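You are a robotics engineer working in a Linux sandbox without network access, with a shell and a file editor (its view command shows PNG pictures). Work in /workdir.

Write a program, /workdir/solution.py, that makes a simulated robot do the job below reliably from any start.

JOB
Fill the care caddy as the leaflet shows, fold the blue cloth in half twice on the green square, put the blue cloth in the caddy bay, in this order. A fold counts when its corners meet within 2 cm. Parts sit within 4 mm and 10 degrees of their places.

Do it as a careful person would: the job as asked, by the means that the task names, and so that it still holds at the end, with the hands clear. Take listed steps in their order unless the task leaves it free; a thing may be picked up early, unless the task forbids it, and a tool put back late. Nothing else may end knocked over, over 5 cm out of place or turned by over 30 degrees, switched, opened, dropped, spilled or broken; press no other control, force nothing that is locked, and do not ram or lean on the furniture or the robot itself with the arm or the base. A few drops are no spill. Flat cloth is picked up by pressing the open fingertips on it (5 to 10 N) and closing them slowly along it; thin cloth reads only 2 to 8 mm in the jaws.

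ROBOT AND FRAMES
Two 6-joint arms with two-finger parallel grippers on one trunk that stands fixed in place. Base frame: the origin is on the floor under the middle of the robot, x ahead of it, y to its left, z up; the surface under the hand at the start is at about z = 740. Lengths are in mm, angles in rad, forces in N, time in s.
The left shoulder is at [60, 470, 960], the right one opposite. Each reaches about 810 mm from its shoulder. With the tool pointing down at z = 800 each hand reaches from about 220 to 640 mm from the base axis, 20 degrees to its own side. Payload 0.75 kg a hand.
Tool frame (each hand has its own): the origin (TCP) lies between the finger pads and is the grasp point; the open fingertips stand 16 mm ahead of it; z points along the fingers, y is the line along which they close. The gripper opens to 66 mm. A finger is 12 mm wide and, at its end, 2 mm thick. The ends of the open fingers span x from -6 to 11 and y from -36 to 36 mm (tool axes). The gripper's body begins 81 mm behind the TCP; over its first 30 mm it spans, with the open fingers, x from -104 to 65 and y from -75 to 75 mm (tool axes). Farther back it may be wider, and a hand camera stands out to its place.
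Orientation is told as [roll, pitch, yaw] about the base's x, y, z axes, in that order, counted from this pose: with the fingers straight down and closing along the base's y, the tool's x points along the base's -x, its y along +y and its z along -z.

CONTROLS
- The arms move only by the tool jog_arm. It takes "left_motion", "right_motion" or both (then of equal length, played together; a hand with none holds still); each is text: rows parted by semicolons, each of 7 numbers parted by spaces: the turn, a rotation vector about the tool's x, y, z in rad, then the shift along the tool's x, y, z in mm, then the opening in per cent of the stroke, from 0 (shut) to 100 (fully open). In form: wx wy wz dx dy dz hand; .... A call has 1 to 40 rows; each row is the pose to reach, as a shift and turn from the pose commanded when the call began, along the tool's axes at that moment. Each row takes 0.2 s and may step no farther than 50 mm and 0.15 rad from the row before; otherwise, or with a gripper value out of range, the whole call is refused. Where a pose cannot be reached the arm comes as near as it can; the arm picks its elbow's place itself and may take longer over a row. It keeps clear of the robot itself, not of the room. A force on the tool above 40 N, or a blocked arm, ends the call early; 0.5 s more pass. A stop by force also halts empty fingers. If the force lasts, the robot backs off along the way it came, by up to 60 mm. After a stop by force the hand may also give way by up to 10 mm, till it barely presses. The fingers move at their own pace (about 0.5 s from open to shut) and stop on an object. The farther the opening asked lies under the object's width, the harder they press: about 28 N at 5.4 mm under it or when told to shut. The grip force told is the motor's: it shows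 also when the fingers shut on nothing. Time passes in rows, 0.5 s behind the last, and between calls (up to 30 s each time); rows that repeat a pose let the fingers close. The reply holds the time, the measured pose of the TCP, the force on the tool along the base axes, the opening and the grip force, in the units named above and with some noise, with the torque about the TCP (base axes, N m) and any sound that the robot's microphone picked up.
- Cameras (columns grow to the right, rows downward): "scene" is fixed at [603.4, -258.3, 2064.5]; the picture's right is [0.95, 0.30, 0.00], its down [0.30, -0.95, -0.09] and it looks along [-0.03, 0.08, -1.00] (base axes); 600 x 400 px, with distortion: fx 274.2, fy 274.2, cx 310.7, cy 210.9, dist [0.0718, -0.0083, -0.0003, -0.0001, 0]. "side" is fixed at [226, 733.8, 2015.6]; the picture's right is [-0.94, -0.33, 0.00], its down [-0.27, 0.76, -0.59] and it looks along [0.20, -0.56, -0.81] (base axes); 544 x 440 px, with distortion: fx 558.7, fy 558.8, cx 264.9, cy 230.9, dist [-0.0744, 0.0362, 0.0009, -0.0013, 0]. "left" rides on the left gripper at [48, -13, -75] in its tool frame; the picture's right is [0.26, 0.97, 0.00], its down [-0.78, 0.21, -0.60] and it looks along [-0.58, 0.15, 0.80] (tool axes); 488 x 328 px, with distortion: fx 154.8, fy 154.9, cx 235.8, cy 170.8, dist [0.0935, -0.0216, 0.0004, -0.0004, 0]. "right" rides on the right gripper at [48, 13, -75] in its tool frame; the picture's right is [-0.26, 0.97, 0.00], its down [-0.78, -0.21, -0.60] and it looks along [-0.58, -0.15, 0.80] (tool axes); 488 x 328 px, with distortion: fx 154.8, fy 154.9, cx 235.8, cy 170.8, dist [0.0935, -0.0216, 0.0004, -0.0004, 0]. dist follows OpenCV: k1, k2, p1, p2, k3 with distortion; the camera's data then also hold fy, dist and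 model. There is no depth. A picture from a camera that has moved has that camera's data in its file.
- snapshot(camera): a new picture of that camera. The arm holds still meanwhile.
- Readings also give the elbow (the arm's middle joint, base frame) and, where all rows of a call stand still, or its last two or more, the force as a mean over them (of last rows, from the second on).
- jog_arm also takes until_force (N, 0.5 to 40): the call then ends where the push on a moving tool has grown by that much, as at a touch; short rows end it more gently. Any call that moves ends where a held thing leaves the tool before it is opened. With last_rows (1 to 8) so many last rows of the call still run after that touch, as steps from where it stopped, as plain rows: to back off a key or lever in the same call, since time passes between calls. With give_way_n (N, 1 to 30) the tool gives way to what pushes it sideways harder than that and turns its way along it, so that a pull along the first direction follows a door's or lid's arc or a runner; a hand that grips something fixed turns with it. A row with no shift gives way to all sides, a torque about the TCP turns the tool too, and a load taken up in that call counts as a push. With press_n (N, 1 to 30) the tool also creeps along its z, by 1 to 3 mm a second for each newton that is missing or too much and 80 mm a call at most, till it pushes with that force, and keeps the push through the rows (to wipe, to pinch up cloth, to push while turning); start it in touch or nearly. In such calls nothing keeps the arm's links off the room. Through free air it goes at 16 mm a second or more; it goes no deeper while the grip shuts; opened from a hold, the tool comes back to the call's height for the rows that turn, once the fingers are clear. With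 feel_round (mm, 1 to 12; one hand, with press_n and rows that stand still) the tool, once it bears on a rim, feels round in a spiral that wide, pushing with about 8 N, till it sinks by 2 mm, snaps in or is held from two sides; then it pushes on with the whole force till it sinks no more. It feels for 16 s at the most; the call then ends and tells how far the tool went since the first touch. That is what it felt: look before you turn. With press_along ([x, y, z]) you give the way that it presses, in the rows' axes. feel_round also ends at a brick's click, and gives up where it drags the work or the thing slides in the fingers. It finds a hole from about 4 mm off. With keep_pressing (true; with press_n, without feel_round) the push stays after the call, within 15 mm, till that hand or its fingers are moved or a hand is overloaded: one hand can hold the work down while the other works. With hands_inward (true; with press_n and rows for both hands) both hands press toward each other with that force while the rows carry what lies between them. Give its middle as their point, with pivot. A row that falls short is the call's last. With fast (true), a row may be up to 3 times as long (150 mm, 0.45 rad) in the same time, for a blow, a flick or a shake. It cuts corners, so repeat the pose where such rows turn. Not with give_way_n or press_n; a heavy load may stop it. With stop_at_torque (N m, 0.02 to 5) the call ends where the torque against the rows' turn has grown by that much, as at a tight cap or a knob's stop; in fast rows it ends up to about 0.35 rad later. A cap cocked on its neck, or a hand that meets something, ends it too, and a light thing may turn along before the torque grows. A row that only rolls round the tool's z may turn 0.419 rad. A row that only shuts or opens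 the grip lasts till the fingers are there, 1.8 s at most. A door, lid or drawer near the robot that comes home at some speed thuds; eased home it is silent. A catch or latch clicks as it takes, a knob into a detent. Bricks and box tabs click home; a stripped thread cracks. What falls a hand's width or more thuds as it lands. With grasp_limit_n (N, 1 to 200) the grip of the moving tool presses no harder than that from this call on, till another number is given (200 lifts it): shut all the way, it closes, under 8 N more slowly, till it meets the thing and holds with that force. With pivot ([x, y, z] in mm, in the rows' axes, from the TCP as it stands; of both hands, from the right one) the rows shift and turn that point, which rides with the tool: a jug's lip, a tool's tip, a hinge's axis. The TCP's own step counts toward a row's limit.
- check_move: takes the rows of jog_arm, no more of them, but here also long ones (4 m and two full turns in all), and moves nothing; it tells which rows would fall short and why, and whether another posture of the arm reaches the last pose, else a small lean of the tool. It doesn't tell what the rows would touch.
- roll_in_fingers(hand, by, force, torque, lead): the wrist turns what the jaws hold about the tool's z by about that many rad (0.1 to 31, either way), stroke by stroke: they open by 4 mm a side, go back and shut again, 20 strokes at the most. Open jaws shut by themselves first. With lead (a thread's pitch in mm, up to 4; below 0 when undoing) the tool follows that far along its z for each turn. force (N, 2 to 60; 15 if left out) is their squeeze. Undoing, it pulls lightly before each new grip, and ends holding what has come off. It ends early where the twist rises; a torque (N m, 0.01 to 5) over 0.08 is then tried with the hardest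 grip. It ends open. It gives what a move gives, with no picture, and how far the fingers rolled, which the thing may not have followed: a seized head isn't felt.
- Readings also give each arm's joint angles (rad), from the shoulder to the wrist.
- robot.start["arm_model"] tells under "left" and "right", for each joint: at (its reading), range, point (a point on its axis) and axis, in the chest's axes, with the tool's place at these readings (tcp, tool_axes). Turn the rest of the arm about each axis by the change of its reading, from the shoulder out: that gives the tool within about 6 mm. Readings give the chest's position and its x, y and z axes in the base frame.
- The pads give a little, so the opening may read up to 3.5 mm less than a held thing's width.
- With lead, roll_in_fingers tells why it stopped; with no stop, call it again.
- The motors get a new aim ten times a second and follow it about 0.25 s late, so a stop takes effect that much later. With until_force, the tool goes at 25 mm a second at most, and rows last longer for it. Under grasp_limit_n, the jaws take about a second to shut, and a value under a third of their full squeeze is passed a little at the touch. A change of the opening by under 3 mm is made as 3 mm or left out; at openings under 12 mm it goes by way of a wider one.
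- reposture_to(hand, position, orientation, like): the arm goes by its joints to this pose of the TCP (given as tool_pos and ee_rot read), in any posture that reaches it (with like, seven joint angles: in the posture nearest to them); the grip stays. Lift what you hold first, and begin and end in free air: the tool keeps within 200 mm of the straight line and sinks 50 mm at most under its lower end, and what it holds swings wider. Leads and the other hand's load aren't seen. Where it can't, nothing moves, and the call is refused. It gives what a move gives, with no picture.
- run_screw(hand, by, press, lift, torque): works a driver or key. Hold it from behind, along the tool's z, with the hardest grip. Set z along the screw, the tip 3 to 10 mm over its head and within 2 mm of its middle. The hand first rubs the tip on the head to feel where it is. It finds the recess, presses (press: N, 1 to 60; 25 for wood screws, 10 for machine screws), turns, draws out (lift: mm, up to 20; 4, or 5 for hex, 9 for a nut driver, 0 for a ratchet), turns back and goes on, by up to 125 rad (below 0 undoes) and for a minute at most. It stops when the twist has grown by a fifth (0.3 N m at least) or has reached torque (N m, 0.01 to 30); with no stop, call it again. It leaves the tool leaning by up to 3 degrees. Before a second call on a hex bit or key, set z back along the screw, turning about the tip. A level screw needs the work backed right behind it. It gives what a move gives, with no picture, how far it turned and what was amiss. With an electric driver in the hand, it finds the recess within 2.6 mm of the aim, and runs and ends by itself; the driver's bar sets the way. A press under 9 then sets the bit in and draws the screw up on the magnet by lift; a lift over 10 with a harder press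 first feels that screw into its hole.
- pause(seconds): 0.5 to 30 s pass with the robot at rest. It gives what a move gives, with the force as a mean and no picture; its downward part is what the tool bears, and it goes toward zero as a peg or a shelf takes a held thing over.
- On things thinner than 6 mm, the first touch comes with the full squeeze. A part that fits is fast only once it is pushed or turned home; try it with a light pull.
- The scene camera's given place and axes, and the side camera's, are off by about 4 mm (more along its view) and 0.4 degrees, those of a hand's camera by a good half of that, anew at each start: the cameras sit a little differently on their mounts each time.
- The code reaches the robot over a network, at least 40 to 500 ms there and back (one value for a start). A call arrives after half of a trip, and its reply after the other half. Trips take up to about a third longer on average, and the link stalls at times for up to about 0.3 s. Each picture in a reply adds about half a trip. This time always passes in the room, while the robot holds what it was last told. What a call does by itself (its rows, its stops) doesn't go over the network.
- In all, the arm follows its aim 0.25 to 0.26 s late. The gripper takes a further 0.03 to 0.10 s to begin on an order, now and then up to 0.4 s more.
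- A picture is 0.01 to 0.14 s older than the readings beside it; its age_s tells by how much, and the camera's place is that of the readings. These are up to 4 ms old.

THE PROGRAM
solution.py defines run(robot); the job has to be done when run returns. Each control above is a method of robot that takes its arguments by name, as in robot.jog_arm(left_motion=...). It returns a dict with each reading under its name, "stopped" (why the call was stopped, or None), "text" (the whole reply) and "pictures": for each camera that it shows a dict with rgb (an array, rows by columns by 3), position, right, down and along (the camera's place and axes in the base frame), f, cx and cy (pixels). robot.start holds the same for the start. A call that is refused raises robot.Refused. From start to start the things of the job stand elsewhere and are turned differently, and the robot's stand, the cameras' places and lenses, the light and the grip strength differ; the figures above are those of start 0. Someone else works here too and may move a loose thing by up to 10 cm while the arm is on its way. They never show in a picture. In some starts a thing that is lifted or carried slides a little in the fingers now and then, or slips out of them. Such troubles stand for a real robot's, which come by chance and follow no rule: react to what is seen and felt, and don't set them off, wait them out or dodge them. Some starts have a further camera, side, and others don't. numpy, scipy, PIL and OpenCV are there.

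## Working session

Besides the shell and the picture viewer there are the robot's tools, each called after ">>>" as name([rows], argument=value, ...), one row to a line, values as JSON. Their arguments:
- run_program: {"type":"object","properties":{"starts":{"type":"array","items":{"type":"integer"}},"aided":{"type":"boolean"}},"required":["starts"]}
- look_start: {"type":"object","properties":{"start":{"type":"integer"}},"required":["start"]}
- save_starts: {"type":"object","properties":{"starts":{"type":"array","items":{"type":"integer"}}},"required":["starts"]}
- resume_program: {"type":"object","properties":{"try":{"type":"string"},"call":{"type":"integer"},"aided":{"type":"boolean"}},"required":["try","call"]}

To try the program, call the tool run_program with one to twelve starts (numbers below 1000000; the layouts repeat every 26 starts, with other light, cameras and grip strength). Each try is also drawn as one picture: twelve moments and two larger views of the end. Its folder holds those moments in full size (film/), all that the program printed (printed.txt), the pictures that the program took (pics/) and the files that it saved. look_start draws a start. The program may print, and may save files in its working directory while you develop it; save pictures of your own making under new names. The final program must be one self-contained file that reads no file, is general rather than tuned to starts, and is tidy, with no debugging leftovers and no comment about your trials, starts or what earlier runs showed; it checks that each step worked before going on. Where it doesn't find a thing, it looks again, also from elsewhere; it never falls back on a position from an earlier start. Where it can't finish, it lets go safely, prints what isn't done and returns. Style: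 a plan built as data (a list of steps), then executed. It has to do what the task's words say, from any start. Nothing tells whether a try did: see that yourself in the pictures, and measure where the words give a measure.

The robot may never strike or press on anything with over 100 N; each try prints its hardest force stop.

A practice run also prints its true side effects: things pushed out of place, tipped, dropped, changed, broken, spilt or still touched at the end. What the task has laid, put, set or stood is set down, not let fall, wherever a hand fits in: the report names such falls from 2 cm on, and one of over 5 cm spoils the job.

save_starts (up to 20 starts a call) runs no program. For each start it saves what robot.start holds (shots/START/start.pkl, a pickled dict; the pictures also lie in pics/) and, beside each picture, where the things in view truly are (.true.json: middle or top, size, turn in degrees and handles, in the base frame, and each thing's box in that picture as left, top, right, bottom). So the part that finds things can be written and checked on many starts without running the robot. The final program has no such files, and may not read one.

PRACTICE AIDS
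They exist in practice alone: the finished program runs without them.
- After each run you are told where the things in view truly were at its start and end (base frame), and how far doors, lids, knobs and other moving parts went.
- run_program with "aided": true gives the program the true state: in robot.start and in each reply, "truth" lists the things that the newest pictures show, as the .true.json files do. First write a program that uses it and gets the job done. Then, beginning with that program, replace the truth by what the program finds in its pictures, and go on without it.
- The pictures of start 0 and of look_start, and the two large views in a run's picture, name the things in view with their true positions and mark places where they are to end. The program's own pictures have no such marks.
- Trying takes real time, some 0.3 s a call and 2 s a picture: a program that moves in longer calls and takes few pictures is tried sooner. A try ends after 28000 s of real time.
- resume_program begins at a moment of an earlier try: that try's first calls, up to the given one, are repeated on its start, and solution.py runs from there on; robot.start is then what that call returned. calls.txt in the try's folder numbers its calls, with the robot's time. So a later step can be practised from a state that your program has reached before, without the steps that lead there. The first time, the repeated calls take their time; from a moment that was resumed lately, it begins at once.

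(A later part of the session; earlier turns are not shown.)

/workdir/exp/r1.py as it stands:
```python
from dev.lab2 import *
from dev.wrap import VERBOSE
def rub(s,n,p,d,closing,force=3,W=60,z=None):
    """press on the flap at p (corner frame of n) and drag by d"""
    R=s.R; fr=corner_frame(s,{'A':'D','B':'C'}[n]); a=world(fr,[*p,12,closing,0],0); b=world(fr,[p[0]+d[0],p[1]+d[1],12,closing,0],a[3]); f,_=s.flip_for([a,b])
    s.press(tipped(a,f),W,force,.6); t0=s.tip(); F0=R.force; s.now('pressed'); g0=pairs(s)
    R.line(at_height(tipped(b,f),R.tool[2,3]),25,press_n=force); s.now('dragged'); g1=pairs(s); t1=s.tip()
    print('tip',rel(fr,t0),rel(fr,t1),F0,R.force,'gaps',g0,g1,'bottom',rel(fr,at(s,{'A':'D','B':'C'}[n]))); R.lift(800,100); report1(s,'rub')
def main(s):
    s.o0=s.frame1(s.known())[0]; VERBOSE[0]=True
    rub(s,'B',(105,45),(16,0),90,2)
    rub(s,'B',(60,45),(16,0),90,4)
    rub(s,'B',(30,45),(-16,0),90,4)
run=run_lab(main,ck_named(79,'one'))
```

```bash
cd /workdir; ls; ls runs | tail -5; cat exp/k2.py; cat src/75_cloth_moves.py src/80_folding.py src/90_plan.py
```

```text
__pycache__
build.py
dev
env.sh
exp
lib.py
model16.pkl
model2.pkl
mont.py
old
pics
runs
shots
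sim
solution.py
src
start0
summ.py
t.py
t1.log
v
122_start1298
122_start1305
122_start1307
122_start1308
122_start1324
from dev.full import *
def main(robot):
    b=restore(robot,122,'tidy')
    if start_number()==1282: SECOND_FOLD.tipping=0
    fold_again(b); lib.CHECKPOINT(b,'two')
run=logged(main)
# ---------------------------------------------------------------- taking hold of the cloth
# A stance is x, y, z of the fingertips, the bearing of the line on which they close, and by how much
# the tool's back leans towards that bearing (degrees).

TIP = np.array([2.0, 0.0, FINGERTIP])
PINCH_FORCE, SLIDE_FORCE = 7, 5
THINNEST = 0.8                    # the least opening that pinched cloth shows


def stance_pose(stance, flipped):
    x, y, z, closing, lean = stance
    axes = turn(level(closing + 90) * np.radians(lean)) @ tool_pose((0, 0, 0), closing + 90, 0, 180 * flipped)[:3, :3]
    return pose([x, y, z] - axes @ TIP, axes)


def way_through(stances, flipped):
    """The tool's poses, from 0 to 1, on straight lines from stance to stance."""
    stances = np.array(stances)
    marks = np.cumsum([0] + [max(norm(step[:3]), 1.5 * norm(step[3:]), 1) for step in np.diff(stances, axis=0)])
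    return lambda share: stance_pose([np.interp(share * marks[-1], marks, column) for column in stances.T], flipped)


def better_flip(arm, stances):
    """Which way round the hand goes through these stances with more room in its joints."""
    def room(flipped):
        tools = list(map(way_through(stances, flipped), np.linspace(0, 1, 41)))
        joints = np.array([arm.joints_for(tool) for tool in tools])
        return min(*map(arm.slack, tools), 30) - np.abs(joints[:, 5]).max() - 1000 * (np.abs(np.diff(joints, axis=0)).max() > 1.2)
    return max((False, True), key=room)


def downward(tool):
    return list(-tool[2, :3].round(4))


def hover(bench, arm, tool, opening, height=50.0):
    """Bring the hand over a pose, high enough on its way to clear the cloth."""
    bench.use(arm)
    arm.opening = opening
    travel(arm, shifted(tool, height * UP), bench.blocks() + [Block(bench.square, (SQUARE_HALF, SQUARE_HALF, 36))])


def bear_down(arm, tool, force, **options):
    """From just above, set the open fingertips on the cloth and press."""
    arm.line(tool, 90)
    arm.settle(tool, TIP, (2.5, 0.45), 3)
    arm.set_opening(arm.opening, max(8, round((apply(tool, TIP)[2] - TABLE) / 2)), press_n=force, **options)


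def sweep_shut(arm, inward, opening, tipping):
    """Close the pressed fingers while the inner one stays where it is; tells the opening that is left.

    Meanwhile the tool tips outward by so many degrees, which keeps the outer finger down on the table.
    """
    def swept(share):
        tip = pose(apply(arm.command, TIP))
        tipped = tip @ pose((0, 0, 0), turn(np.cross(inward, UP) * np.radians(tipping) * share ** 2)) @ inverse(tip) @ arm.command
        return arm.backward(shifted(tipped, inward * 0.575 * opening * min(share + 0.1, 1)))

    shares = np.arange(1, 11) / 10
    for _ in range(3):
        if arm.jog(list(map(swept, shares)), opening * (1 - shares), press_n=PINCH_FORCE):
            break
        arm.opening = opening = arm.width
        arm.set_opening(opening, 4, press_n=PINCH_FORCE)
    return arm.width


def release(arm):
    arm.set_opening(30)
    arm.line(shifted(arm.tool, -60 * arm.tool[:3, 2]), 80)


@dataclass
class Stroke:
    """How a corner is pinched and carried; its stances are told in the frame of the place that it goes to."""
    closing: float                # the direction from the outer finger to the inner one
    fingers: tuple                # how far inside the corner they are set down
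    tilt: float                   # lowers the outer finger, so that it meets the table
    stances: list
    speed: float = 110.0
    aside: float = 0.0            # how far beside the corner's diagonal it is pinched, so that it always curls the same way
    tipping: float = 0.0          # by how much the tilt grows while the fingers close


def stances_from(start, frame, stances):
    """A stance in the base frame, and those that follow it, which are told in another frame."""
    way = [np.array(start)]
    for *point, closing, lean in stances:
        way.append(np.r_[apply(frame, point), wound_near(bearing(frame[:3, :3] @ level(closing)), way[-1][3]), lean])
    return way


@dataclass
class Hold:
    """A hand with a corner of the cloth between its fingers."""
    arm: Arm
    flipped: bool
    stance: np.ndarray
    speed: float

    def carry(self, frame, stances):
        leg = stances_from(self.stance, frame, stances)
        way, self.stance = way_through(leg, self.flipped), leg[-1]
        return self.arm.free_move(lambda share: self.arm.joints_for(way(share)), self.speed)

    def lay_down(self, frame, stance):
        """Bring the corner exactly to a stance close by and let go of it."""
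        self.arm.settle(stance_pose(stances_from(self.stance, frame, [stance])[-1], self.flipped), TIP, (2, 3), 2)
        release(self.arm)


def pinch(bench, stroke, corner, frame, sight=None):
    """Take hold of a corner for a stroke; None if the pinch caught nothing.

    The inner finger pins the cloth while the outer one sweeps the corner up against it.
    sight(picture) tells the corner's place from close by.
    """
    def pinch_pose():
        middle = corner + np.mean(stroke.fingers) * inward + stroke.aside * frame[:3, :3] @ level(stroke.closing + 90)
        return stance_pose([*on_table(middle, 8 + stroke.tilt), *attitude], flipped)

    arm, inward, opening = bench.right, frame[:3, :3] @ level(stroke.closing), stroke.fingers[1] - stroke.fingers[0]
    attitude = bearing(inward), -stroke.tilt
    flipped = better_flip(arm, stances_from([*on_table(corner + stroke.fingers[1] * inward, 3), *attitude], frame, stroke.stances))
    hover(bench, arm, pinch_pose(), opening)
    corner = sight(arm.look()) if sight else corner
    if corner is None:
        return None
    bear_down(arm, pinch_pose(), PINCH_FORCE)
    width = sweep_shut(arm, inward, opening, stroke.tipping)
    print("   pinch width", arm.width)
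    if width > THINNEST:
        return Hold(arm, flipped, np.r_[apply(arm.tool, TIP), attitude] - [0, 0, 0, 0, stroke.tipping], stroke.speed)
    release(arm)
    return None


def slide_poses(arm, start, end, twist, height, blocks):
    """The most upright poses in which two level fingertips press at start and, turned by twist, at end."""
    for lean, swing in itertools.product(range(0, 55, 3), (0, -20, 20, -40, 40, -65, 65, -90, 90)):
        heading = arm.heading_to((start + end) / 2) + swing
        tools = [tool_pose(on_table(point, height), heading + share * twist, lean) @ pose(-TIP)
                 for point, share in ((start, -0.5), (end, 0.5))]
        if all(arm.slack(shifted(tool, -10 * UP)) > 3 and clearance(apply(tool, hand_points(60)), blocks) > 8 for tool in tools):
            return lean, tools
    return None


def slide(bench, arm, first, last):
    """Press the open fingertips on the cloth at one pose and push it along to another."""
    hover(bench, arm, first, 60)
    bear_down(arm, first, SLIDE_FORCE, press_along=downward(first))
    arm.line(at_height(last, arm.tool[2, 3]), 60, press_n=SLIDE_FORCE, press_along=downward(last))
    arm.lift(arm.tool[2, 3] + 50, 100)


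def slide_upright(bench, start, end, closing, twist):
    stances = [np.r_[on_table(start, 9), closing, 0], np.r_[on_table(end, 9), closing + twist, 0]]
    flipped = better_flip(bench.right, stances)
    slide(bench, bench.right, *(stance_pose(stance, flipped) for stance in stances))


# ---------------------------------------------------------------- folding the cloth and stowing it

# The left far corner is drawn across the cloth, which turns the right one over too; then it is lifted
# again to let the flap fall smooth, and laid on the left near corner.
ACROSS_CLOTH = [(137, 145, 50, 155, 0), (-10, 132, 58, 165, 0), (-4, 80, 113, 190, 0), (2, 20, 24, 220, 0), (112, 88, 152, 210, 0)]
DESCENT = [(30, 50, 100, 217, 0), (12, 30, 45, 222, 8), (14, 20, 14, 225, 25)]
FIRST_FOLD = Stroke(135, (-10, 34), 2, ACROSS_CLOTH + DESCENT, 151, aside=7)
SECOND_FOLD = Stroke(135, (-16, 44), 4, [(210, 60, 90, 145, 0), (130, 110, 100, 165, 0), (50, 100, 80, 195, 0),
                                         (35, 50, 60, 215, 0), (22, 22, 22, 225, 15)], tipping=6)
LAYING_BACK = [(36, 38, 55, 45, 0), (22, 23, 25, 45, -12), (23, 22, 14, 45, -25)]
GIVE = [1.0]
AIMS = np.array([(5, 5), (2, 1)])  # where the upper corners should lie on the lower ones; the second fold draws them out a little
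CLOSE_ENOUGH = 17.5               # the gap up to which they are left as they are
MEETING = 20.0                    # the gap up to which a fold counts


def overview(bench, arm, *targets, height=TRAVEL + 75):
    return [picture for target in targets
            for picture in bench.view(arm, on_table(target), 5, height=height, sight=(0.2, 0, -1), gazes=(8,))]


def peek(bench, frame):
    """A close picture of a corner, taken from outside along its diagonal."""
    inward = unit(frame[:3, 0] + frame[:3, 1])
    for distance in (70, 55, 40, 25, 10):
        tool = tool_pose(on_table(frame[:3, 3] - distance * inward, 28 + FINGERTIP), bearing(inward), 0, 10)
        if clearance(apply(tool, HAND_POINTS), ROBOT_BLOCKS) > -10:
            break
    with contextlib.suppress(Trouble):
        hover(bench, bench.right, tool, STROKE, 0)
    return bench.right.look()


def folding_place(bench):
    """The place on the green square where the right arm reaches all corners of the open cloth."""
    x, y = bench.square[:2, 3]
    x = max(x - 142, 475)
    return on_table([x, min(y + 130, bench.right.shoulder[1] - 3 * (x - 475))])


def see_open_cloth(bench):
    """Find the open cloth, looking first where it was last; tells how well its least clear corner shows."""
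    def look_at(spot):
        return open_cloth(overview(bench, bench.right, *on_table(spot) + [(-60, 0, 0), (10, 0, 0)], height=TRAVEL + 150), grid)

    x, y = bench.square[:2, 3]
    grid = table_grid((x - 420, x + 340), (y - 340, y + 680), 4.0, TABLE)
    spots = [(x - 50, y + 350), folding_place(bench), (x, y - 120), (x + 90, y + 100)]
    for spot in [bench.cloth.middle, *spots] if bench.cloth else spots:
        cloth, share = look_at(spot)
        if cloth and norm(cloth.middle - on_table(spot)) > 50:
            cloth, share = look_at(cloth.middle)
        if cloth:
            bench.cloth = cloth
            NOTE(bench, "open %.2f" % share)
            return share
    raise Trouble("the open cloth is not to be seen")


def spread_on_square(bench, goal):
    """Slide the open cloth to this place on the green square."""
    for patience in (1, 1, 1, 1.3, 1.7, 2.5):
        see_open_cloth(bench)
        middle, yaw = bench.cloth.middle, bearing(np.sum(bench.cloth.upper - bench.cloth.lower, 0))
        way = goal - middle
        in_reach = norm((bench.cloth.upper[LEFT] - bench.right.shoulder)[:2]) < 592
        if np.all(np.abs([*way[:2], yaw]) < patience * np.array([12, 25, 6])) and in_reach:
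            return
        lead = yaw + 90 * round((bearing(way if norm(way) > 12 else level(-90)) - yaw) / 90)
        slide_upright(bench, middle + 100 * level(lead), goal + 100 * level(lead - yaw), lead + 90, -yaw)
        bench.cloth = Cloth(bench.cloth.lower + way, bench.cloth.upper + way)
    raise Trouble("the cloth does not slide to its place on the green square")


def follower(cloth, side):
    """A function that tells from a picture where an upper corner is to go.

    That is its lower one, which slides a little; but the place stays behind where the crease draws that along.
    """
    def track(picture):
        frame = cloth.frame(side)
        tip = outermost(picture, frame)
        if tip is not None:
            cloth.lower[1 - side] += 0.7 * frame[:3, 1] * ((tip - frame[:3, 3]) @ frame[:3, 1])
            cloth.lower[side] = tip
            sightings.append(tip)
            cloth.doubts = np.roll([3.0, 7.0], side)
        NOTE(CURRENT[0], "track %d" % (tip is not None), side, frame)
        drawn = max((sightings[0] - sightings[-1]) @ frame[:3, 0] - 2, 0) if sightings else 0
        return cloth.frame(side) @ pose([min(1.2 * drawn, 18), -min(0.5 * drawn, 7), 0])

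    cloth.doubts, sightings = (9.0, 9.0), []
    return track


def carry_down(hold, frame, stances, track):
    """Carry a corner through its last stances and lay it down, sighting its place anew at each."""
    for stance in stances:
        if not hold.carry(frame, [stance]):
            return release(hold.arm)
        frame = track(hold.arm.look())
    hold.lay_down(frame, stances[-1])


CURRENT = [None]


def lay_flap(bench):
    """Carry the far half over onto the near half; False if the pinch caught nothing."""
    def far_corner(picture):
        guess = pose(cloth.upper[LEFT], frame[:3, :3] * [-1, 1, 1])
        seen, share = fit_corner(guess, [picture], 70, 4)
        print("   far corner %.2f" % share, (seen - guess)[:3, 3])
        return seen[:3, 3] if share > 0.4 else outermost(picture, guess)

    cloth, frame = bench.cloth, bench.cloth.frame(LEFT)
    CURRENT[0] = bench
    hold = pinch(bench, FIRST_FOLD, cloth.upper[LEFT], frame, far_corner)
    if not hold:
        return False
    track = follower(cloth, LEFT)
    hold.carry(frame, ACROSS_CLOTH)
    picture = hold.arm.look()
    frame = track(picture)
    surplus = GIVE[0] * np.clip(CLOTH / 2 - crease_depth(picture, cloth.frame(LEFT)), 0, 10)
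    print("  R depth %.0f" % crease_depth(picture, cloth.frame(LEFT)))
    carry_down(hold, frame, np.array(DESCENT) + [surplus, 0, 0, 0, 0], track)
    return True


def see_strip(bench, handled=None):
    """Find the four corners of the cloth that is folded once."""
    cloth, choices = bench.cloth, {}
    middle = apply(cloth.frame(RIGHT), [CLOTH / 4, CLOTH / 2, 0])
    depths, centre = crease_of(cloth_points(overview(bench, bench.right, middle), middle, 220, 8), cloth.frame(RIGHT))
    for side in (LEFT, RIGHT):
        picture = peek(bench, cloth.frame(side))
        choices[side] = corner_choices(picture, cloth.frame(side), 12 if side == handled else 30)
    bench.cloth = folded_strip(cloth, (choices[LEFT], choices[RIGHT]), depths, centre)
    bench.cloth.tip = outermost(picture, bench.cloth.frame(RIGHT))
    NOTE(bench, "strip", depths)


def misfit(cloth, side):
    """How far an upper corner is from where it should lie, towards the crease and towards the other side."""
    return cloth.gap(side) - AIMS[side]


def correction(cloth, side):
    """The stroke that takes an upper corner beyond its place, as it springs back, and then onto it."""
    miss = misfit(cloth, side)
    end = AIMS[side] + 19 + np.clip(0.35 * miss, -7, 4 * (side == RIGHT))
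    beyond = end - np.clip(0.7 * miss, 0, 12) * (miss[0] > 0)
    height = 55 if miss[0] > 14 else 22
    stances = [(*(end + 0.7 * miss + 4), height, 45, 0), (*beyond, 0.5 * height + 7, 45, -12), (*end, 14, 45, -25)]
    return Stroke(45, (-10, 34), 2 if min(cloth.gap(side)) < -15 else 0.7, stances)


def even_up(bench):
    """Move the upper corners until they lie on the lower ones; tells whether they then meet."""
    for _ in range(4):
        keep_on_square(bench)
        left, right = map(bench.cloth.gap, (LEFT, RIGHT))
        misses = norm(left), norm(right) - 2.5 * (min(right) > 0)
        side = int(np.argmax(misses))
        if misses[side] < CLOSE_ENOUGH:
            break
        print("  R fix", "AB"[side], np.round(correction(bench.cloth, side).stances[1][:3]))
        cloth, stroke = bench.cloth, correction(bench.cloth, side)
        hold = pinch(bench, stroke, cloth.upper[side], cloth.frame(side))
        if hold:
            carry_down(hold, cloth.frame(side), stroke.stances, follower(cloth, side))
        bench.cloth.skew += 3.5 if side == LEFT else -4.5
        see_strip(bench, side)
    return max(norm(bench.cloth.gap(LEFT)), norm(bench.cloth.gap(RIGHT))) < MEETING


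def keep_on_square(bench):
    """Slide the strip back if it has come too near to the square's near or left edge."""
    cloth = bench.cloth
    corners = np.vstack([cloth.lower, cloth.upper]) - bench.square[:3, 3]
    over = np.array([-SQUARE_HALF - corners[:, 0].min(), corners[:, 1].max() - SQUARE_HALF, 0])
    if over[:2].max() > 0:
        start, shift = apply(cloth.frame(RIGHT), [80, CLOTH / 2, 0]), np.maximum(over + 25, 0) * [1, -1, 0]
        slide_upright(bench, start, start + shift, bearing(cloth.frame(RIGHT)[:3, 1]), 0)
        cloth.lower, cloth.doubts = cloth.lower + shift, (8.0, 8.0)
        print("  R slid", shift)
        see_strip(bench)


def fold_once(bench):
    """Fold the far half of the cloth onto the near half."""
    for _ in range(4):
        spread_on_square(bench, folding_place(bench))
        if lay_flap(bench):
            break
    else:
        raise Trouble("the fingers do not catch the cloth's corner")
    see_strip(bench)
    CHECKPOINT(bench, "one")
    if not even_up(bench):
        print("the corners of the first fold do not meet")


def see_stack(bench, around, diagonal):
    bench.stack = Stack.of(cloth_points(overview(bench, bench.right, around), around, 220, 8), diagonal)
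    print("   stack", bench.stack.frame[:2, 3], "%.0f" % bearing(bench.stack.frame[:3, 0]), bench.stack.sides, "%.2f" % bench.stack.fullness)
    NOTE(bench, "stack")


def fold_again(bench):
    """Fold the left half of the strip onto the right half."""
    def track(picture):
        tip = None if cloth.tip is None else outermost(picture, pose(cloth.tip, place[:3, :3]))
        if tip is not None:
            place[:2, 3] += (tip - cloth.tip)[:2]
            cloth.tip = tip
        NOTE(bench, "place %d" % (tip is not None), place)
        return place

    for _ in range(4):
        cloth = bench.cloth
        CURRENT[0] = bench
        ends = (cloth.lower + cloth.upper) / 2
        along = flat(ends[LEFT] - ends[RIGHT])
        place = pose(on_table(ends[RIGHT]), np.c_[along, np.cross(along, UP), UP])
        inward = place[:3, :3] @ level(SECOND_FOLD.closing)
        outset = max(abs((cloth.upper - cloth.lower)[LEFT] @ inward) / 2 - 4, 0)
        place = place @ pose(-outset * level(45))
        hold = pinch(bench, SECOND_FOLD, ends[LEFT] - outset * inward, place)
        if hold:
            hold.carry(place, SECOND_FOLD.stances[:1])
            left_behind = outermost(hold.arm.look(), cloth.frame(LEFT) @ pose([10, 10, 0]))
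            if left_behind is None:
                hold.carry(place, SECOND_FOLD.stances[1:-1])
                carry_down(hold, track(hold.arm.look()), SECOND_FOLD.stances[-1:], track)
                break
            print("  R lost")
            cloth.lower[LEFT] = left_behind
            carry_down(hold, cloth.frame(LEFT), LAYING_BACK, follower(cloth, LEFT))
        see_strip(bench)
    see_stack(bench, apply(place, [70, 70, 0]), bearing(along) - 45)
    if not bench.stack.tidy:
        print("the second fold did not come out square")


def bay_frame(bench):
    """The middle of the bay, at the table's height; its x is the diagonal along which the cloth comes in."""
    return flat_pose(*apply(bench.caddy, BAY_CENTRE)[:2], np.radians(bearing(bench.caddy[:3, 0]) + 45))


def drag_stroke(bench):
    """The stroke that draws the stack by its folded corner over the bay's wall, as far in as the arm reaches."""
    arm, stack, bay = bench.right, bench.stack, bay_frame(bench)
    back = bearing(bay[:3, 0]) + 180

    def lean_for(point):
        leans = range(12, 41, 2)
        return next((lean for lean in leans if arm.slack(stance_pose([*apply(bay, point), back, lean], False)) > 3), None)

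    end = next(reach for reach in range(55, -200, -5) if lean_for((reach, 0, 20)))
    start, closing = apply(inverse(bay), stack.folded_corner), bearing(-stack.frame[:3, 0]) - back + 180
    points = [(-250, -46, 45), (-190, -21, 53), (min(end - 45, -40), 0, 53), (end - 20, 0, 41), (end, 0, 20)]
    leans = np.maximum.accumulate([lean_for(point) or 40 for point in points])
    lifted = (*(start + 20 * level(closing) + 45 * UP), closing, 0)
    return Stroke(closing, (-15, 47), 6, [lifted] + [(*point, 180, lean) for point, lean in zip(points, leans)], speed=90)


def stow(bench):
    """Draw the folded cloth into the bay and slide it on until none of it shows beyond the rim."""
    arm, bay = bench.right, bay_frame(bench)
    middle, diagonal = bay[:3, 3], bearing(bay[:3, 0])
    for _ in range(3):
        stroke = drag_stroke(bench)
        hold = pinch(bench, stroke, bench.stack.folded_corner, bay)
        if hold:
            hold.carry(bay, stroke.stances)
            hold.lay_down(bay, stroke.stances[-1])
            break
        see_stack(bench, bench.stack.frame[:3, 3], bearing(bench.stack.frame[:3, 0]))
    CHECKPOINT(bench, "dragged")
    for _ in range(6):
        pictures = overview(bench, arm, middle, apply(bay, [-90, 0, 0]))
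        stack = Stack.of(cloth_points(pictures, middle, 260, 14), diagonal)
        way, twist = middle - stack.frame[:3, 3], diagonal - bearing(stack.frame[:3, 0])
        outline = apply(inverse(bench.caddy), cloth_points(pictures, middle, 260, DECK - TABLE)) - BAY_CENTRE
        print("   stack", way, "%.0f" % twist, stack.sides, np.sort(np.abs(outline[:, :2]).max(1))[[-1, -5, -20]])
        NOTE(bench, "stack")
        if np.sum(np.abs(outline[:, :2]).max(1) > BAY_HALF + 2) < 5 and norm(way) < 22:
            return
        lead = min(10 + norm(way) / 2, 40)
        ways = {arm: slide_poses(arm, apply(stack.frame, [lead, 0, 0]), apply(bay, [lead, 0, 0]), twist, 30, bench.blocks())
                for arm in bench.arms}
        if not any(ways.values()):
            break
        arm = min(filter(ways.get, ways), key=lambda option: ways[option][0] + 15 * (option is not arm))
        print("   shove", arm.name, ways[arm][0], way, twist)
        slide(bench, arm, *ways[arm][1])
    raise Trouble("the cloth does not lie within the bay")


def NOTE(*args):
    pass


def CHECKPOINT(*args):
    pass


# ---------------------------------------------------------------- the plan

def uncover(bench, goal):
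    """Slide the cloth off what it may hide, once nothing stands on it or in its way."""
    for _ in range(8):
        see_open_cloth(bench)
        cloth = bench.cloth
        room = [Block(flat_pose(*(cloth.middle + share * (goal - cloth.middle))[:2],
                                (1 - share) * np.radians(bearing(cloth.frame(LEFT)[:3, 0]))), (CLOTH / 2, CLOTH / 2, 200))
                for share in np.linspace(0, 1, 5)]
        hindrances = [part for part in bench.loose() if part.pose is not None and clearance(part.middle(), room) < part.radius + 12]
        if not hindrances:
            return spread_on_square(bench, goal)
        move = next(filter(None, (move_aside(bench, part, room) for part in hindrances)), None)
        if move is None:
            break
        try:
            make_move(bench, move)
        except Trouble as trouble:
            print(f"looking again, since {trouble}")
            bench.survey(move.part)
    raise Trouble("the cloth cannot be cleared")


def bring_home(bench, name):
    """Bring one part to its place in the caddy."""
    part, retreats = bench.parts[name], [0, 120, 240]
    for _ in range(12):
        try:
            if part.pose is None:
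                bench.survey(part)
                REPORT(bench)
            if part.pose is None and retreats and not part.mishaps:
                uncover(bench, folding_place(bench) - retreats.pop(0) * level(90))
                continue
            if part.pose is None:
                raise Trouble(f"the {name} is not to be seen")
            move = next_move(bench, part)
            print("  move", move.part.name, move.arm.name, "cost %.0f" % move.cost, move.goal[:3, 3], "tilt %.0f" % np.degrees(np.arccos(min(1, -move.place[2, 2]))))
            make_move(bench, move)
            if part.home:
                return
        except Trouble as trouble:
            print(f"looking again, since {trouble}")
            part.pose = None
    raise Trouble(f"the {name} could not be brought to its place")


PLAN = [
    ("find the caddy and the green square", Bench.calibrate, ()),
    ("put the grease tub in its pocket", bring_home, ("tub",)),
    ("press the lid on the tub", bring_home, ("lid",)),
    ("put the oil bottle in its pocket", bring_home, ("bottle",)),
    ("press the cap on the bottle", bring_home, ("cap",)),
    ("put the red brush in the red ring", bring_home, ("red",)),
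    ("put the yellow brush in the yellow ring", bring_home, ("yellow",)),
    ("put the purple brush in the purple ring", bring_home, ("purple",)),
    ("fold the cloth in half on the green square", fold_once, ()),
    ("fold the cloth in half again", fold_again, ()),
    ("put the cloth in the bay", stow, ()),
]


def withdraw(bench):
    """Open the hands and take them clear."""
    for arm in bench.arms:
        if arm.opening < 30:
            arm.set_opening(STROKE, 2)
        if arm is bench.busy:
            park(arm)


def run(robot):
    bench = Bench(robot)
    for index, (words, step, arguments) in enumerate(PLAN):
        try:
            step(bench, *arguments)
        except (Trouble, robot.Refused) as trouble:
            print(f"Stopped, since {trouble}. Not done:", "; ".join(words for words, _, _ in PLAN[index:]))
            break
        print("done:", words)
        CHECKPOINT(bench, words)
    withdraw(bench)
```

>>> resume_program(try="122_start1272", call=82, aided=true)

```text
start 1272: the program ran to its end; ended at 239 s after 18 calls; force stops 0; side effects: none; picture: runs/123_start1272/film.png
truly, at the start (base frame, mm): grease tub middle [373.0, 199.0, 764.0], turned 75.0 degrees; oil bottle middle [365.0, 24.0, 785.0], turned -178.0 degrees; red nozzle brush middle [331.0, -69.0, 793.0], turned -57.0 degrees; yellow nozzle brush middle [345.0, -159.0, 793.0], turned -97.0 degrees; purple nozzle brush middle [284.0, -88.0, 793.0], turned -58.0 degrees; grease tub lid middle [318.0, 100.0, 746.0], turned 104.0 degrees; oil bottle cap middle [329.0, -208.0, 749.0], turned 140.0 degrees; blue cloth middle [506.0, -219.0, 741.0], its own corners [[357.0, -76.0, 741.0], [363.0, -357.0, 741.0], [646.0, -356.0, 741.0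], [641.0, -76.0, 743.0]], 100% lying open; green square top [577.0, -565.0, 740.0], turned 90.0 degrees; caddy bay top [512.0, 50.0, 744.0], turned 90.0 degrees; care caddy middle [512.0, 105.0, 750.0], turned -90.0 degrees
truly, at the end (base frame, mm): grease tub middle [373.0, 199.0, 764.0], turned 75.0 degrees; oil bottle middle [365.0, 24.0, 785.0], turned -178.0 degrees; red nozzle brush middle [331.0, -69.0, 793.0], turned -57.0 degrees; yellow nozzle brush middle [345.0, -159.0, 793.0], turned -97.0 degrees; purple nozzle brush middle [284.0, -88.0, 793.0], turned -58.0 degrees; grease tub lid middle [318.0, 100.0, 746.0], turned 104.0 degrees; oil bottle cap middle [329.0, -205.0, 749.0], turned 98.0 degrees; blue cloth middle [399.0, -524.0, 745.0], its own corners [[333.0, -585.0, 745.0], [342.0, -599.0, 741.0], [350.0, -595.0, 743.0], [351.0, -592.0, 754.0]], 29% lying open; green square top [577.0, -565.0, 740.0], turned 90.0 degrees; caddy bay top [512.0, 50.0, 744.0], turned 90.0 degrees; seal tin middle [472.0, 668.0, 750.0], turned -78.0 degrees; white spares box right front ear middle [479.0, 771.0, 741.0], turned to -0.0 degrees (shut 90.0, open 0.0); filter cartridge middle [652.0, 668.0, 750.0], turned -90.0 degrees; care caddy middle [512.0, 105.0, 750.0], turned -90.0 degrees
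truly, parts that move: white spares box right front ear turns from 90 (shut) to 0 (open) degrees: -0 at the start, -0 to -0 on the way, -0 at the end
```

>>> resume_program(try="122_start1282", call=103, aided=true)

```text
start 1282: the program ran to its end; ended at 269 s after 18 calls; force stops 0; side effects: none; picture: runs/124_start1282/film.png
truly, at the start (base frame, mm): grease tub middle [379.0, 282.0, 764.0], turned 115.0 degrees; oil bottle middle [372.0, -158.0, 785.0], turned 141.0 degrees; red nozzle brush middle [346.0, 0.0, 793.0], turned -84.0 degrees; yellow nozzle brush middle [412.0, -78.0, 793.0], turned -108.0 degrees; purple nozzle brush middle [459.0, -55.0, 793.0], turned -61.0 degrees; grease tub lid middle [375.0, 120.0, 746.0], turned 73.0 degrees; oil bottle cap middle [383.0, 200.0, 749.0], turned 123.0 degrees; blue cloth middle [621.0, -150.0, 741.0], its own corners [[481.0, 1.0, 741.0], [470.0, -280.0, 741.0], [753.0, -296.0, 741.0], [764.0, -15.0, 743.0]], 100% lying open; green square top [627.0, -515.0, 740.0], turned 90.0 degrees; caddy bay top [562.0, 100.0, 744.0], turned 90.0 degrees
truly, at the end (base frame, mm): grease tub middle [379.0, 282.0, 764.0], turned 115.0 degrees; oil bottle middle [372.0, -158.0, 785.0], turned 141.0 degrees; red nozzle brush middle [346.0, 0.0, 793.0], turned -84.0 degrees; yellow nozzle brush middle [412.0, -78.0, 793.0], turned -108.0 degrees; purple nozzle brush middle [459.0, -55.0, 793.0], turned -61.0 degrees; grease tub lid middle [375.0, 120.0, 746.0], turned 73.0 degrees; oil bottle cap middle [383.0, 200.0, 749.0], turned 123.0 degrees; blue cloth middle [458.0, -552.0, 745.0], its own corners [[389.0, -616.0, 749.0], [395.0, -618.0, 741.0], [407.0, -616.0, 743.0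], [397.0, -629.0, 744.0]], 28% lying open; green square top [627.0, -515.0, 740.0], turned 90.0 degrees; caddy bay top [562.0, 100.0, 744.0], turned 90.0 degrees; seal tin middle [522.0, 717.0, 750.0], turned -78.0 degrees; care caddy middle [562.0, 155.0, 750.0], turned -90.0 degrees; fuse carton middle [612.0, 713.0, 750.0], turned -96.0 degrees
```

```bash
cd /workdir; cat runs/123_start1272/full.txt | tail -20; cat runs/124_start1282/full.txt | tail; cat exp/c8.py exp/c7.py exp/all.py; cat /tmp/r1.py
```

```text
   pinch width 2.5
  r place 1 err [-2,-3] in hand AD [[-3,5,2],[4,-5,7]]
  r place 1 err [-1,-3] in hand AD [[-3,4,3],[4,-5,7]]
   stack [ 399.2 -525.5] 52 [147.2 144.5] 0.95
  R stack spread 20/21 DCAB [[-13,12,5],[-4,-2,1],[5,5,14],[4,2,3]] top 32 open 0.29 from bay [-111,-574]
== checkpoint 100 two
 calls 18 wall 95 cpu 1
   pinch width 2.7
  r place 1 err [0,-4] in hand AD [[-2,-1,23],[1,-3,-1]]
  r place 1 err [-1,-4] in hand AD [[-5,-5,21],[1,-2,-1]]
   stack [ 458.3 -559.1] 46 [142.8 140.8] 0.93
  R stack spread 18/19 DCAB [[-12,1,9],[-6,-1,1],[-4,-12,4],[6,1,3]] top 28 open 0.28 from bay [-104,-657]
== checkpoint 121 two
 calls 18 wall 72 cpu 1
from dev.full import *
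def short(b,picture):
    scene=b.robot.snapshot(camera='scene')['pictures']['scene']; pickle.dump(scene,open('scene_%d.pkl'%S['shots'][-1][0],'wb'))
    T=true_cloth(b); g=T.gap(1); print('  R pull B5',js(g),'call',S['shots'][-1][0])
    return g[0]>19
def main(robot):
    CHECKPOINT=lib.CHECKPOINT; b=Bench(robot); b.calibrate(); CHECKPOINT(b,'calibrated')
    v=start_number()//26%3; print('  R variant',v)
    for pull,h in zip(PULLS,[(96,108,120,132),(84,98,112,126),(72,90,108,126)][v]): pull[0]=(-4,80,h,190,0)
    lib.falls_short=short
    lib.even_up=lambda b: lib.keep_on_square(b) or True
    fold_once(b); CHECKPOINT(b,'tidy')
    fold_again(b); CHECKPOINT(b,'two')
run=logged(main)
from dev.full import *
def main(robot):
    CHECKPOINT=lib.CHECKPOINT; b=Bench(robot); b.calibrate(); CHECKPOINT(b,'calibrated')
    print('  R variant',0)
    b.survey(b.parts['tub']); uncover(b,folding_place(b))
    lib.even_up=lambda b: lib.keep_on_square(b) or True
    fold_once(b); CHECKPOINT(b,'tidy')
    fold_again(b); CHECKPOINT(b,'two')
run=logged(main)
from dev.full import *
def main(robot):
    lib.run(robot)
run=logged(main)
import glob,re,sys
for d in sorted(glob.glob('/workdir/runs/%s_*'%sys.argv[1]),key=lambda r:int(r.split('start')[1])):
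    t=open(d+'/full.txt').read(); v=re.search(r'variant (\d+)',t); out=[d.split('start')[1],'V'+(v.group(1) if v else '')]
    for l in t.split('\n'):
        for pat,f in ((r'pull B5 (\S+)','B5%s'),(r'pinch width (\S+)','w%s'),(r'strip true (A \S+ B \S+) .*DC (\d+) top (\d+) \S+ yaw (\S+)','| %s DC%s top%s y%s'),(r'R fix (\S)','FIX%s'),(r'R (lost\S*)','%s')):
            m=re.search(pat,l)
            if m: out.append(f%m.groups())
        m=re.search(r'stack spread (\d+)/\d+ DCAB (\S+)',l)
        if m:
            D,C,A,B=eval(m.group(2)); out.append('=> %s AD[%d,%d] mid[%d,%d]'%(m.group(1),A[0]-D[0],A[1]-D[1],(A[0]+D[0])/2,(A[1]+D[1])/2))
        if l.startswith('Stopped') or 'Error' in l: out.append(l[:70])
    print(' '.join(out))
```

```bash
cd /workdir; for d in runs/116_*; do echo "== $d"; grep -E "R stack|shove|   stack \[|Stopped|checkpoint.*(dragged|bay)" $d/full.txt | cut -c1-150; done
```

```text
== runs/116_start160
Stopped, since the yellow could not be brought to its place. Not done: put the yellow brush in the yellow ring; put the purple brush in the purple rin
== runs/116_start163
   stack [ 402.2 -559.7] 27 [151.8 160.6] 0.83
  R stack spread 29/29 DCAB [[-17,-12,19],[1,-2,1],[-13,-24,6],[-1,2,2]] top 47 open 0.3 from bay [-164,-613]
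== checkpoint 533 dragged
   stack [36. 47.  0.] 0 [154. 152.] [124. 124. 122.]
  R stack spread 40/40 DCAB [[-25,-30,24],[-1,0,21],[-14,-30,4],[1,0,21]] top 41 open 0.29 from bay [-46,-52]
Stopped, since the cloth does not lie within the bay. Not done: put the cloth in the bay
== runs/116_start167
   stack [ 384.  -524.8] 40 [147. 151.] 0.89
  R stack spread 14/17 DCAB [[1,2,9],[-3,3,1],[-4,9,12],[3,-3,2]] top 53 open 0.27 from bay [-128,-583]
== checkpoint 649 dragged
   stack [21.5 22.8  0. ] -4 [148.7 143.8] [98.2 98.1 96. ]
  R stack spread 12/14 DCAB [[-2,6,33],[-4,0,21],[-5,8,31],[4,0,23]] top 35 open 0.27 from bay [-29,-27]
   shove left 9 [21.5 22.8  0. ] -3.8308168884577753
   stack [8.7 5.7 0. ] -3 [155.5 147.8] [90.2 88.2 86.2]
  R stack spread 14/19 DCAB [[-6,6,19],[-4,0,5],[-8,8,18],[4,0,6]] top 34 open 0.28 from bay [-12,-10]
== checkpoint 666 put the cloth in the bay
== runs/116_start169
   stack [ 380.  -577.9] 9 [149.3 155.4] 0.79
  R stack spread 73/73 DCAB [[-24,-56,16],[0,2,1],[-16,-68,5],[0,-2,3]] top 24 open 0.33 from bay [-140,-632]
== checkpoint 554 dragged
   stack [21.3 39.   0. ] -2 [148.8 172.4] [124.9 124.8 123.9]
  R stack spread 58/58 DCAB [[-7,-56,24],[-1,2,20],[8,-56,12],[1,-2,18]] top 36 open 0.3 from bay [-36,-44]
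   shove left 15 [21.3 39.   0. ] -1.8007386335906332
   stack [12.2 11.2  0. ] 1 [168.3 149. ] [93.9 93.8 93.4]
  R stack spread 61/62 DCAB [[-4,-48,28],[-3,2,5],[12,-58,16],[3,-2,7]] top 35 open 0.32 from bay [-19,-10]
   shove left 12 [12.2 11.2  0. ] 0.8967544427338296
   stack [2.3 6.4 0. ] 1 [173.7 149.5] [93.4 93.3 91.4]
  R stack spread 63/63 DCAB [[-4,-55,15],[-3,1,5],[9,-61,5],[3,-1,7]] top 23 open 0.32 from bay [-9,-7]
   shove left 15 [2.3 6.4 0. ] 0.8083297601166421
   stack [3.3 4.  0. ] 1 [174.9 147.8] [91.4 90.7 89.5]
  R stack spread 65/65 DCAB [[-3,-56,15],[-3,2,5],[11,-62,5],[3,-2,6]] top 23 open 0.32 from bay [-10,-3]
   shove left 12 [3.3 4.  0. ] 0.5332061639252359
   stack [2.3 3.3 0. ] 1 [175.8 149.6] [91.4 89.6 89.2]
  R stack spread 64/64 DCAB [[-3,-56,15],[-3,1,5],[11,-61,5],[3,-1,7]] top 23 open 0.32 from bay [-9,-3]
== checkpoint 610 put the cloth in the bay
== runs/116_start946
   stack [ 392.9 -601.7] 1 [144.  147.3] 0.86
  R stack spread 69/70 DCAB [[23,-6,11],[-1,4,1],[-16,-62,16],[1,-4,3]] top 37 open 0.27 from bay [-119,-547]
== checkpoint 564 dragged
   stack [ 9.5 16.4  0. ] 7 [175.5 147.8] [106. 104. 102.]
  R stack spread 97/100 DCAB [[12,6,13],[-3,2,5],[14,-90,36],[3,-2,7]] top 41 open 0.31 from bay [-8,-12]
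   shove right 15 [ 9.5 16.4  0. ] 7.392697382836509
   stack [0.8 2.3 0. ] 3 [189.7 148.7] [98.  96.  94.2]
  R stack spread 111/112 DCAB [[11,9,13],[-3,2,5],[25,-101,27],[3,-2,7]] top 36 open 0.32 from bay [-8,-6]
   shove right 15 [0.8 2.3 0. ] 2.965596247582596
   stack [-3.  3.  0.] -0 [150. 186.] [96.  95.9 94.1]
  R stack spread 114/115 DCAB [[9,7,13],[-3,2,5],[27,-106,25],[3,-2,7]] top 37 open 0.32 from bay [-6,-3]
   shove right 15 [-3.  3.  0.] -0.2741040698002166
   stack [-4.  3.  0.] -0 [186. 152.] [96.  95.9 94. ]
  R stack spread 115/115 DCAB [[9,8,13],[-3,2,5],[28,-105,25],[3,-2,7]] top 37 open 0.32 from bay [-5,-1]
   shove right 15 [-4.  3.  0.] -0.2741040698002166
   stack [-4.  1.  0.] -0 [152. 186.] [94.1 94.1 92.1]
  R stack spread 114/115 DCAB [[8,7,12],[-4,2,5],[32,-105,25],[4,-2,7]] top 35 open 0.32 from bay [-4,0]
   shove right 15 [-4.  1.  0.] -0.2741040698002166
   stack [-3.  1.  0.] -0 [186. 150.] [94.1 94.1 92.2]
  R stack spread 115/115 DCAB [[8,7,12],[-3,2,5],[33,-105,25],[3,-2,7]] top 35 open 0.32 from bay [-5,0]
   shove right 15 [-3.  1.  0.] -0.2741040698002166
Stopped, since the cloth does not lie within the bay. Not done: put the cloth in the bay
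== runs/116_start951
   stack [ 397.  -529.2] 48 [149.2 145. ] 0.93
  R stack spread 6/16 DCAB [[2,0,7],[-2,2,1],[2,-2,16],[2,-2,2]] top 26 open 0.28 from bay [-116,-580]
== checkpoint 375 dragged
   stack [18.3 28.9  0. ] -6 [153.6 140.3] [102.5 102.4 100.1]
  R stack spread 6/19 DCAB [[4,2,37],[-2,0,24],[4,1,42],[2,0,26]] top 42 open 0.25 from bay [-25,-35]
   shove left 15 [18.3 28.9  0. ] -6.183892501885381
   stack [11.9  8.9  0. ] -4 [151.9 148.5] [90.4 90.4 88.4]
  R stack spread 6/14 DCAB [[1,0,14],[-3,0,5],[0,-4,18],[3,0,6]] top 34 open 0.26 from bay [-11,-15]
   shove left 12 [11.9  8.9  0. ] -4.287375225121465
   stack [2. 7. 0.] -0 [150. 152.] [80.5 78.5 78.3]
  R stack spread 6/14 DCAB [[0,0,14],[-2,1,5],[0,-5,18],[2,-1,6]] top 34 open 0.28 from bay [-3,-13]
== checkpoint 404 put the cloth in the bay
== runs/116_start952
   stack [ 362.8 -472.1] 22 [157.1 154.3] 0.86
  R stack spread 28/31 DCAB [[10,-18,14],[5,-6,1],[-8,-10,16],[-5,6,1]] top 46 open 0.29 from bay [-151,-515]
== checkpoint 530 dragged
   stack [17.6 50.8  0. ] -27 [159.2 137.7] [130.3 128.3 124.3]
  R stack spread 30/33 DCAB [[21,-7,37],[8,0,22],[6,-17,28],[-8,0,24]] top 50 open 0.28 from bay [-14,-49]
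Stopped, since the cloth does not lie within the bay. Not done: put the cloth in the bay
== runs/116_start953
Stopped, since the cloth does not slide to its place on the green square. Not done: fold the cloth in half on the green square; fold the cloth in half
== runs/116_start956
   stack [ 387.9 -463. ] 63 [142.9 146.7] 0.92
  R stack spread 16/25 DCAB [[-6,0,8],[-4,-6,1],[10,2,21],[4,6,5]] top 29 open 0.28 from bay [-121,-508]
== checkpoint 495 dragged
   stack [18. 18.  0.] -1 [148. 144.] [92.8 92.7 90.6]
  R stack spread 20/25 DCAB [[-4,1,7],[-4,-4,5],[16,-4,21],[4,4,7]] top 31 open 0.27 from bay [-26,-19]
   shove left 12 [18. 18.  0.] -0.6861820140988968
   stack [5.  3.9 0. ] 2 [151.7 145.9] [79.4 77.6 76.6]
  R stack spread 23/26 DCAB [[-6,1,9],[-4,-4,5],[16,-6,21],[4,4,7]] top 31 open 0.27 from bay [-9,-5]
== checkpoint 512 put the cloth in the bay
== runs/116_start957
   stack [ 405.4 -531.9] 39 [144.9 151.6] 0.94
  R stack spread 14/18 DCAB [[-2,2,5],[-4,2,1],[-8,4,14],[4,-2,2]] top 26 open 0.28 from bay [-109,-578]
== checkpoint 375 dragged
   stack [24.6 23.5  0. ] 1 [144.2 148.7] [99.8 99.7 97.9]
  R stack spread 10/25 DCAB [[-5,6,30],[-2,1,16],[-7,4,36],[2,-1,13]] top 38 open 0.25 from bay [-29,-33]
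   shove left 12 [24.6 23.5  0. ] 1.3018493750160474
   stack [9.1 7.  0. ] 2 [146.2 155.3] [89.8 87.8 85.8]
  R stack spread 20/21 DCAB [[-11,10,11],[-5,2,5],[-11,4,18],[5,-2,6]] top 30 open 0.28 from bay [-10,-12]
== checkpoint 392 put the cloth in the bay
== runs/116_start958
   stack [ 409.7 -559.3] 41 [146.6 146.5] 0.92
  R stack spread 6/15 DCAB [[1,-3,7],[-2,2,1],[-4,-4,15],[2,-2,2]] top 29 open 0.27 from bay [-103,-556]
== checkpoint 445 dragged
   stack [10.3  3.2  0. ] 1 [148.5 158.2] [90. 90. 90.]
  R stack spread 14/19 DCAB [[4,-7,14],[-4,2,5],[2,-11,18],[4,-2,6]] top 39 open 0.27 from bay [-9,-8]
Stopped, since the cloth does not lie within the bay. Not done: put the cloth in the bay
== runs/116_start961
   stack [ 399.5 -524.1] 47 [149.  139.5] 0.94
  R stack spread 9/14 DCAB [[6,4,6],[-2,2,1],[2,4,14],[2,-2,3]] top 48 open 0.26 from bay [-108,-577]
== checkpoint 508 dragged
   stack [16. 17.  0.] -1 [150.1 148.3] [92.4 92.3 90.3]
  R stack spread 9/13 DCAB [[-6,4,16],[-2,0,5],[-2,2,17],[2,0,6]] top 41 open 0.26 from bay [-16,-23]
   shove left 9 [16. 17.  0.] -1.2977200352362814
   stack [5. 4. 0.] -0 [148. 154.] [82.2 80.3 80.1]
  R stack spread 9/13 DCAB [[-6,4,16],[-2,0,5],[-2,2,17],[2,0,6]] top 32 open 0.28 from bay [-3,-7]
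== checkpoint 525 put the cloth in the bay
```

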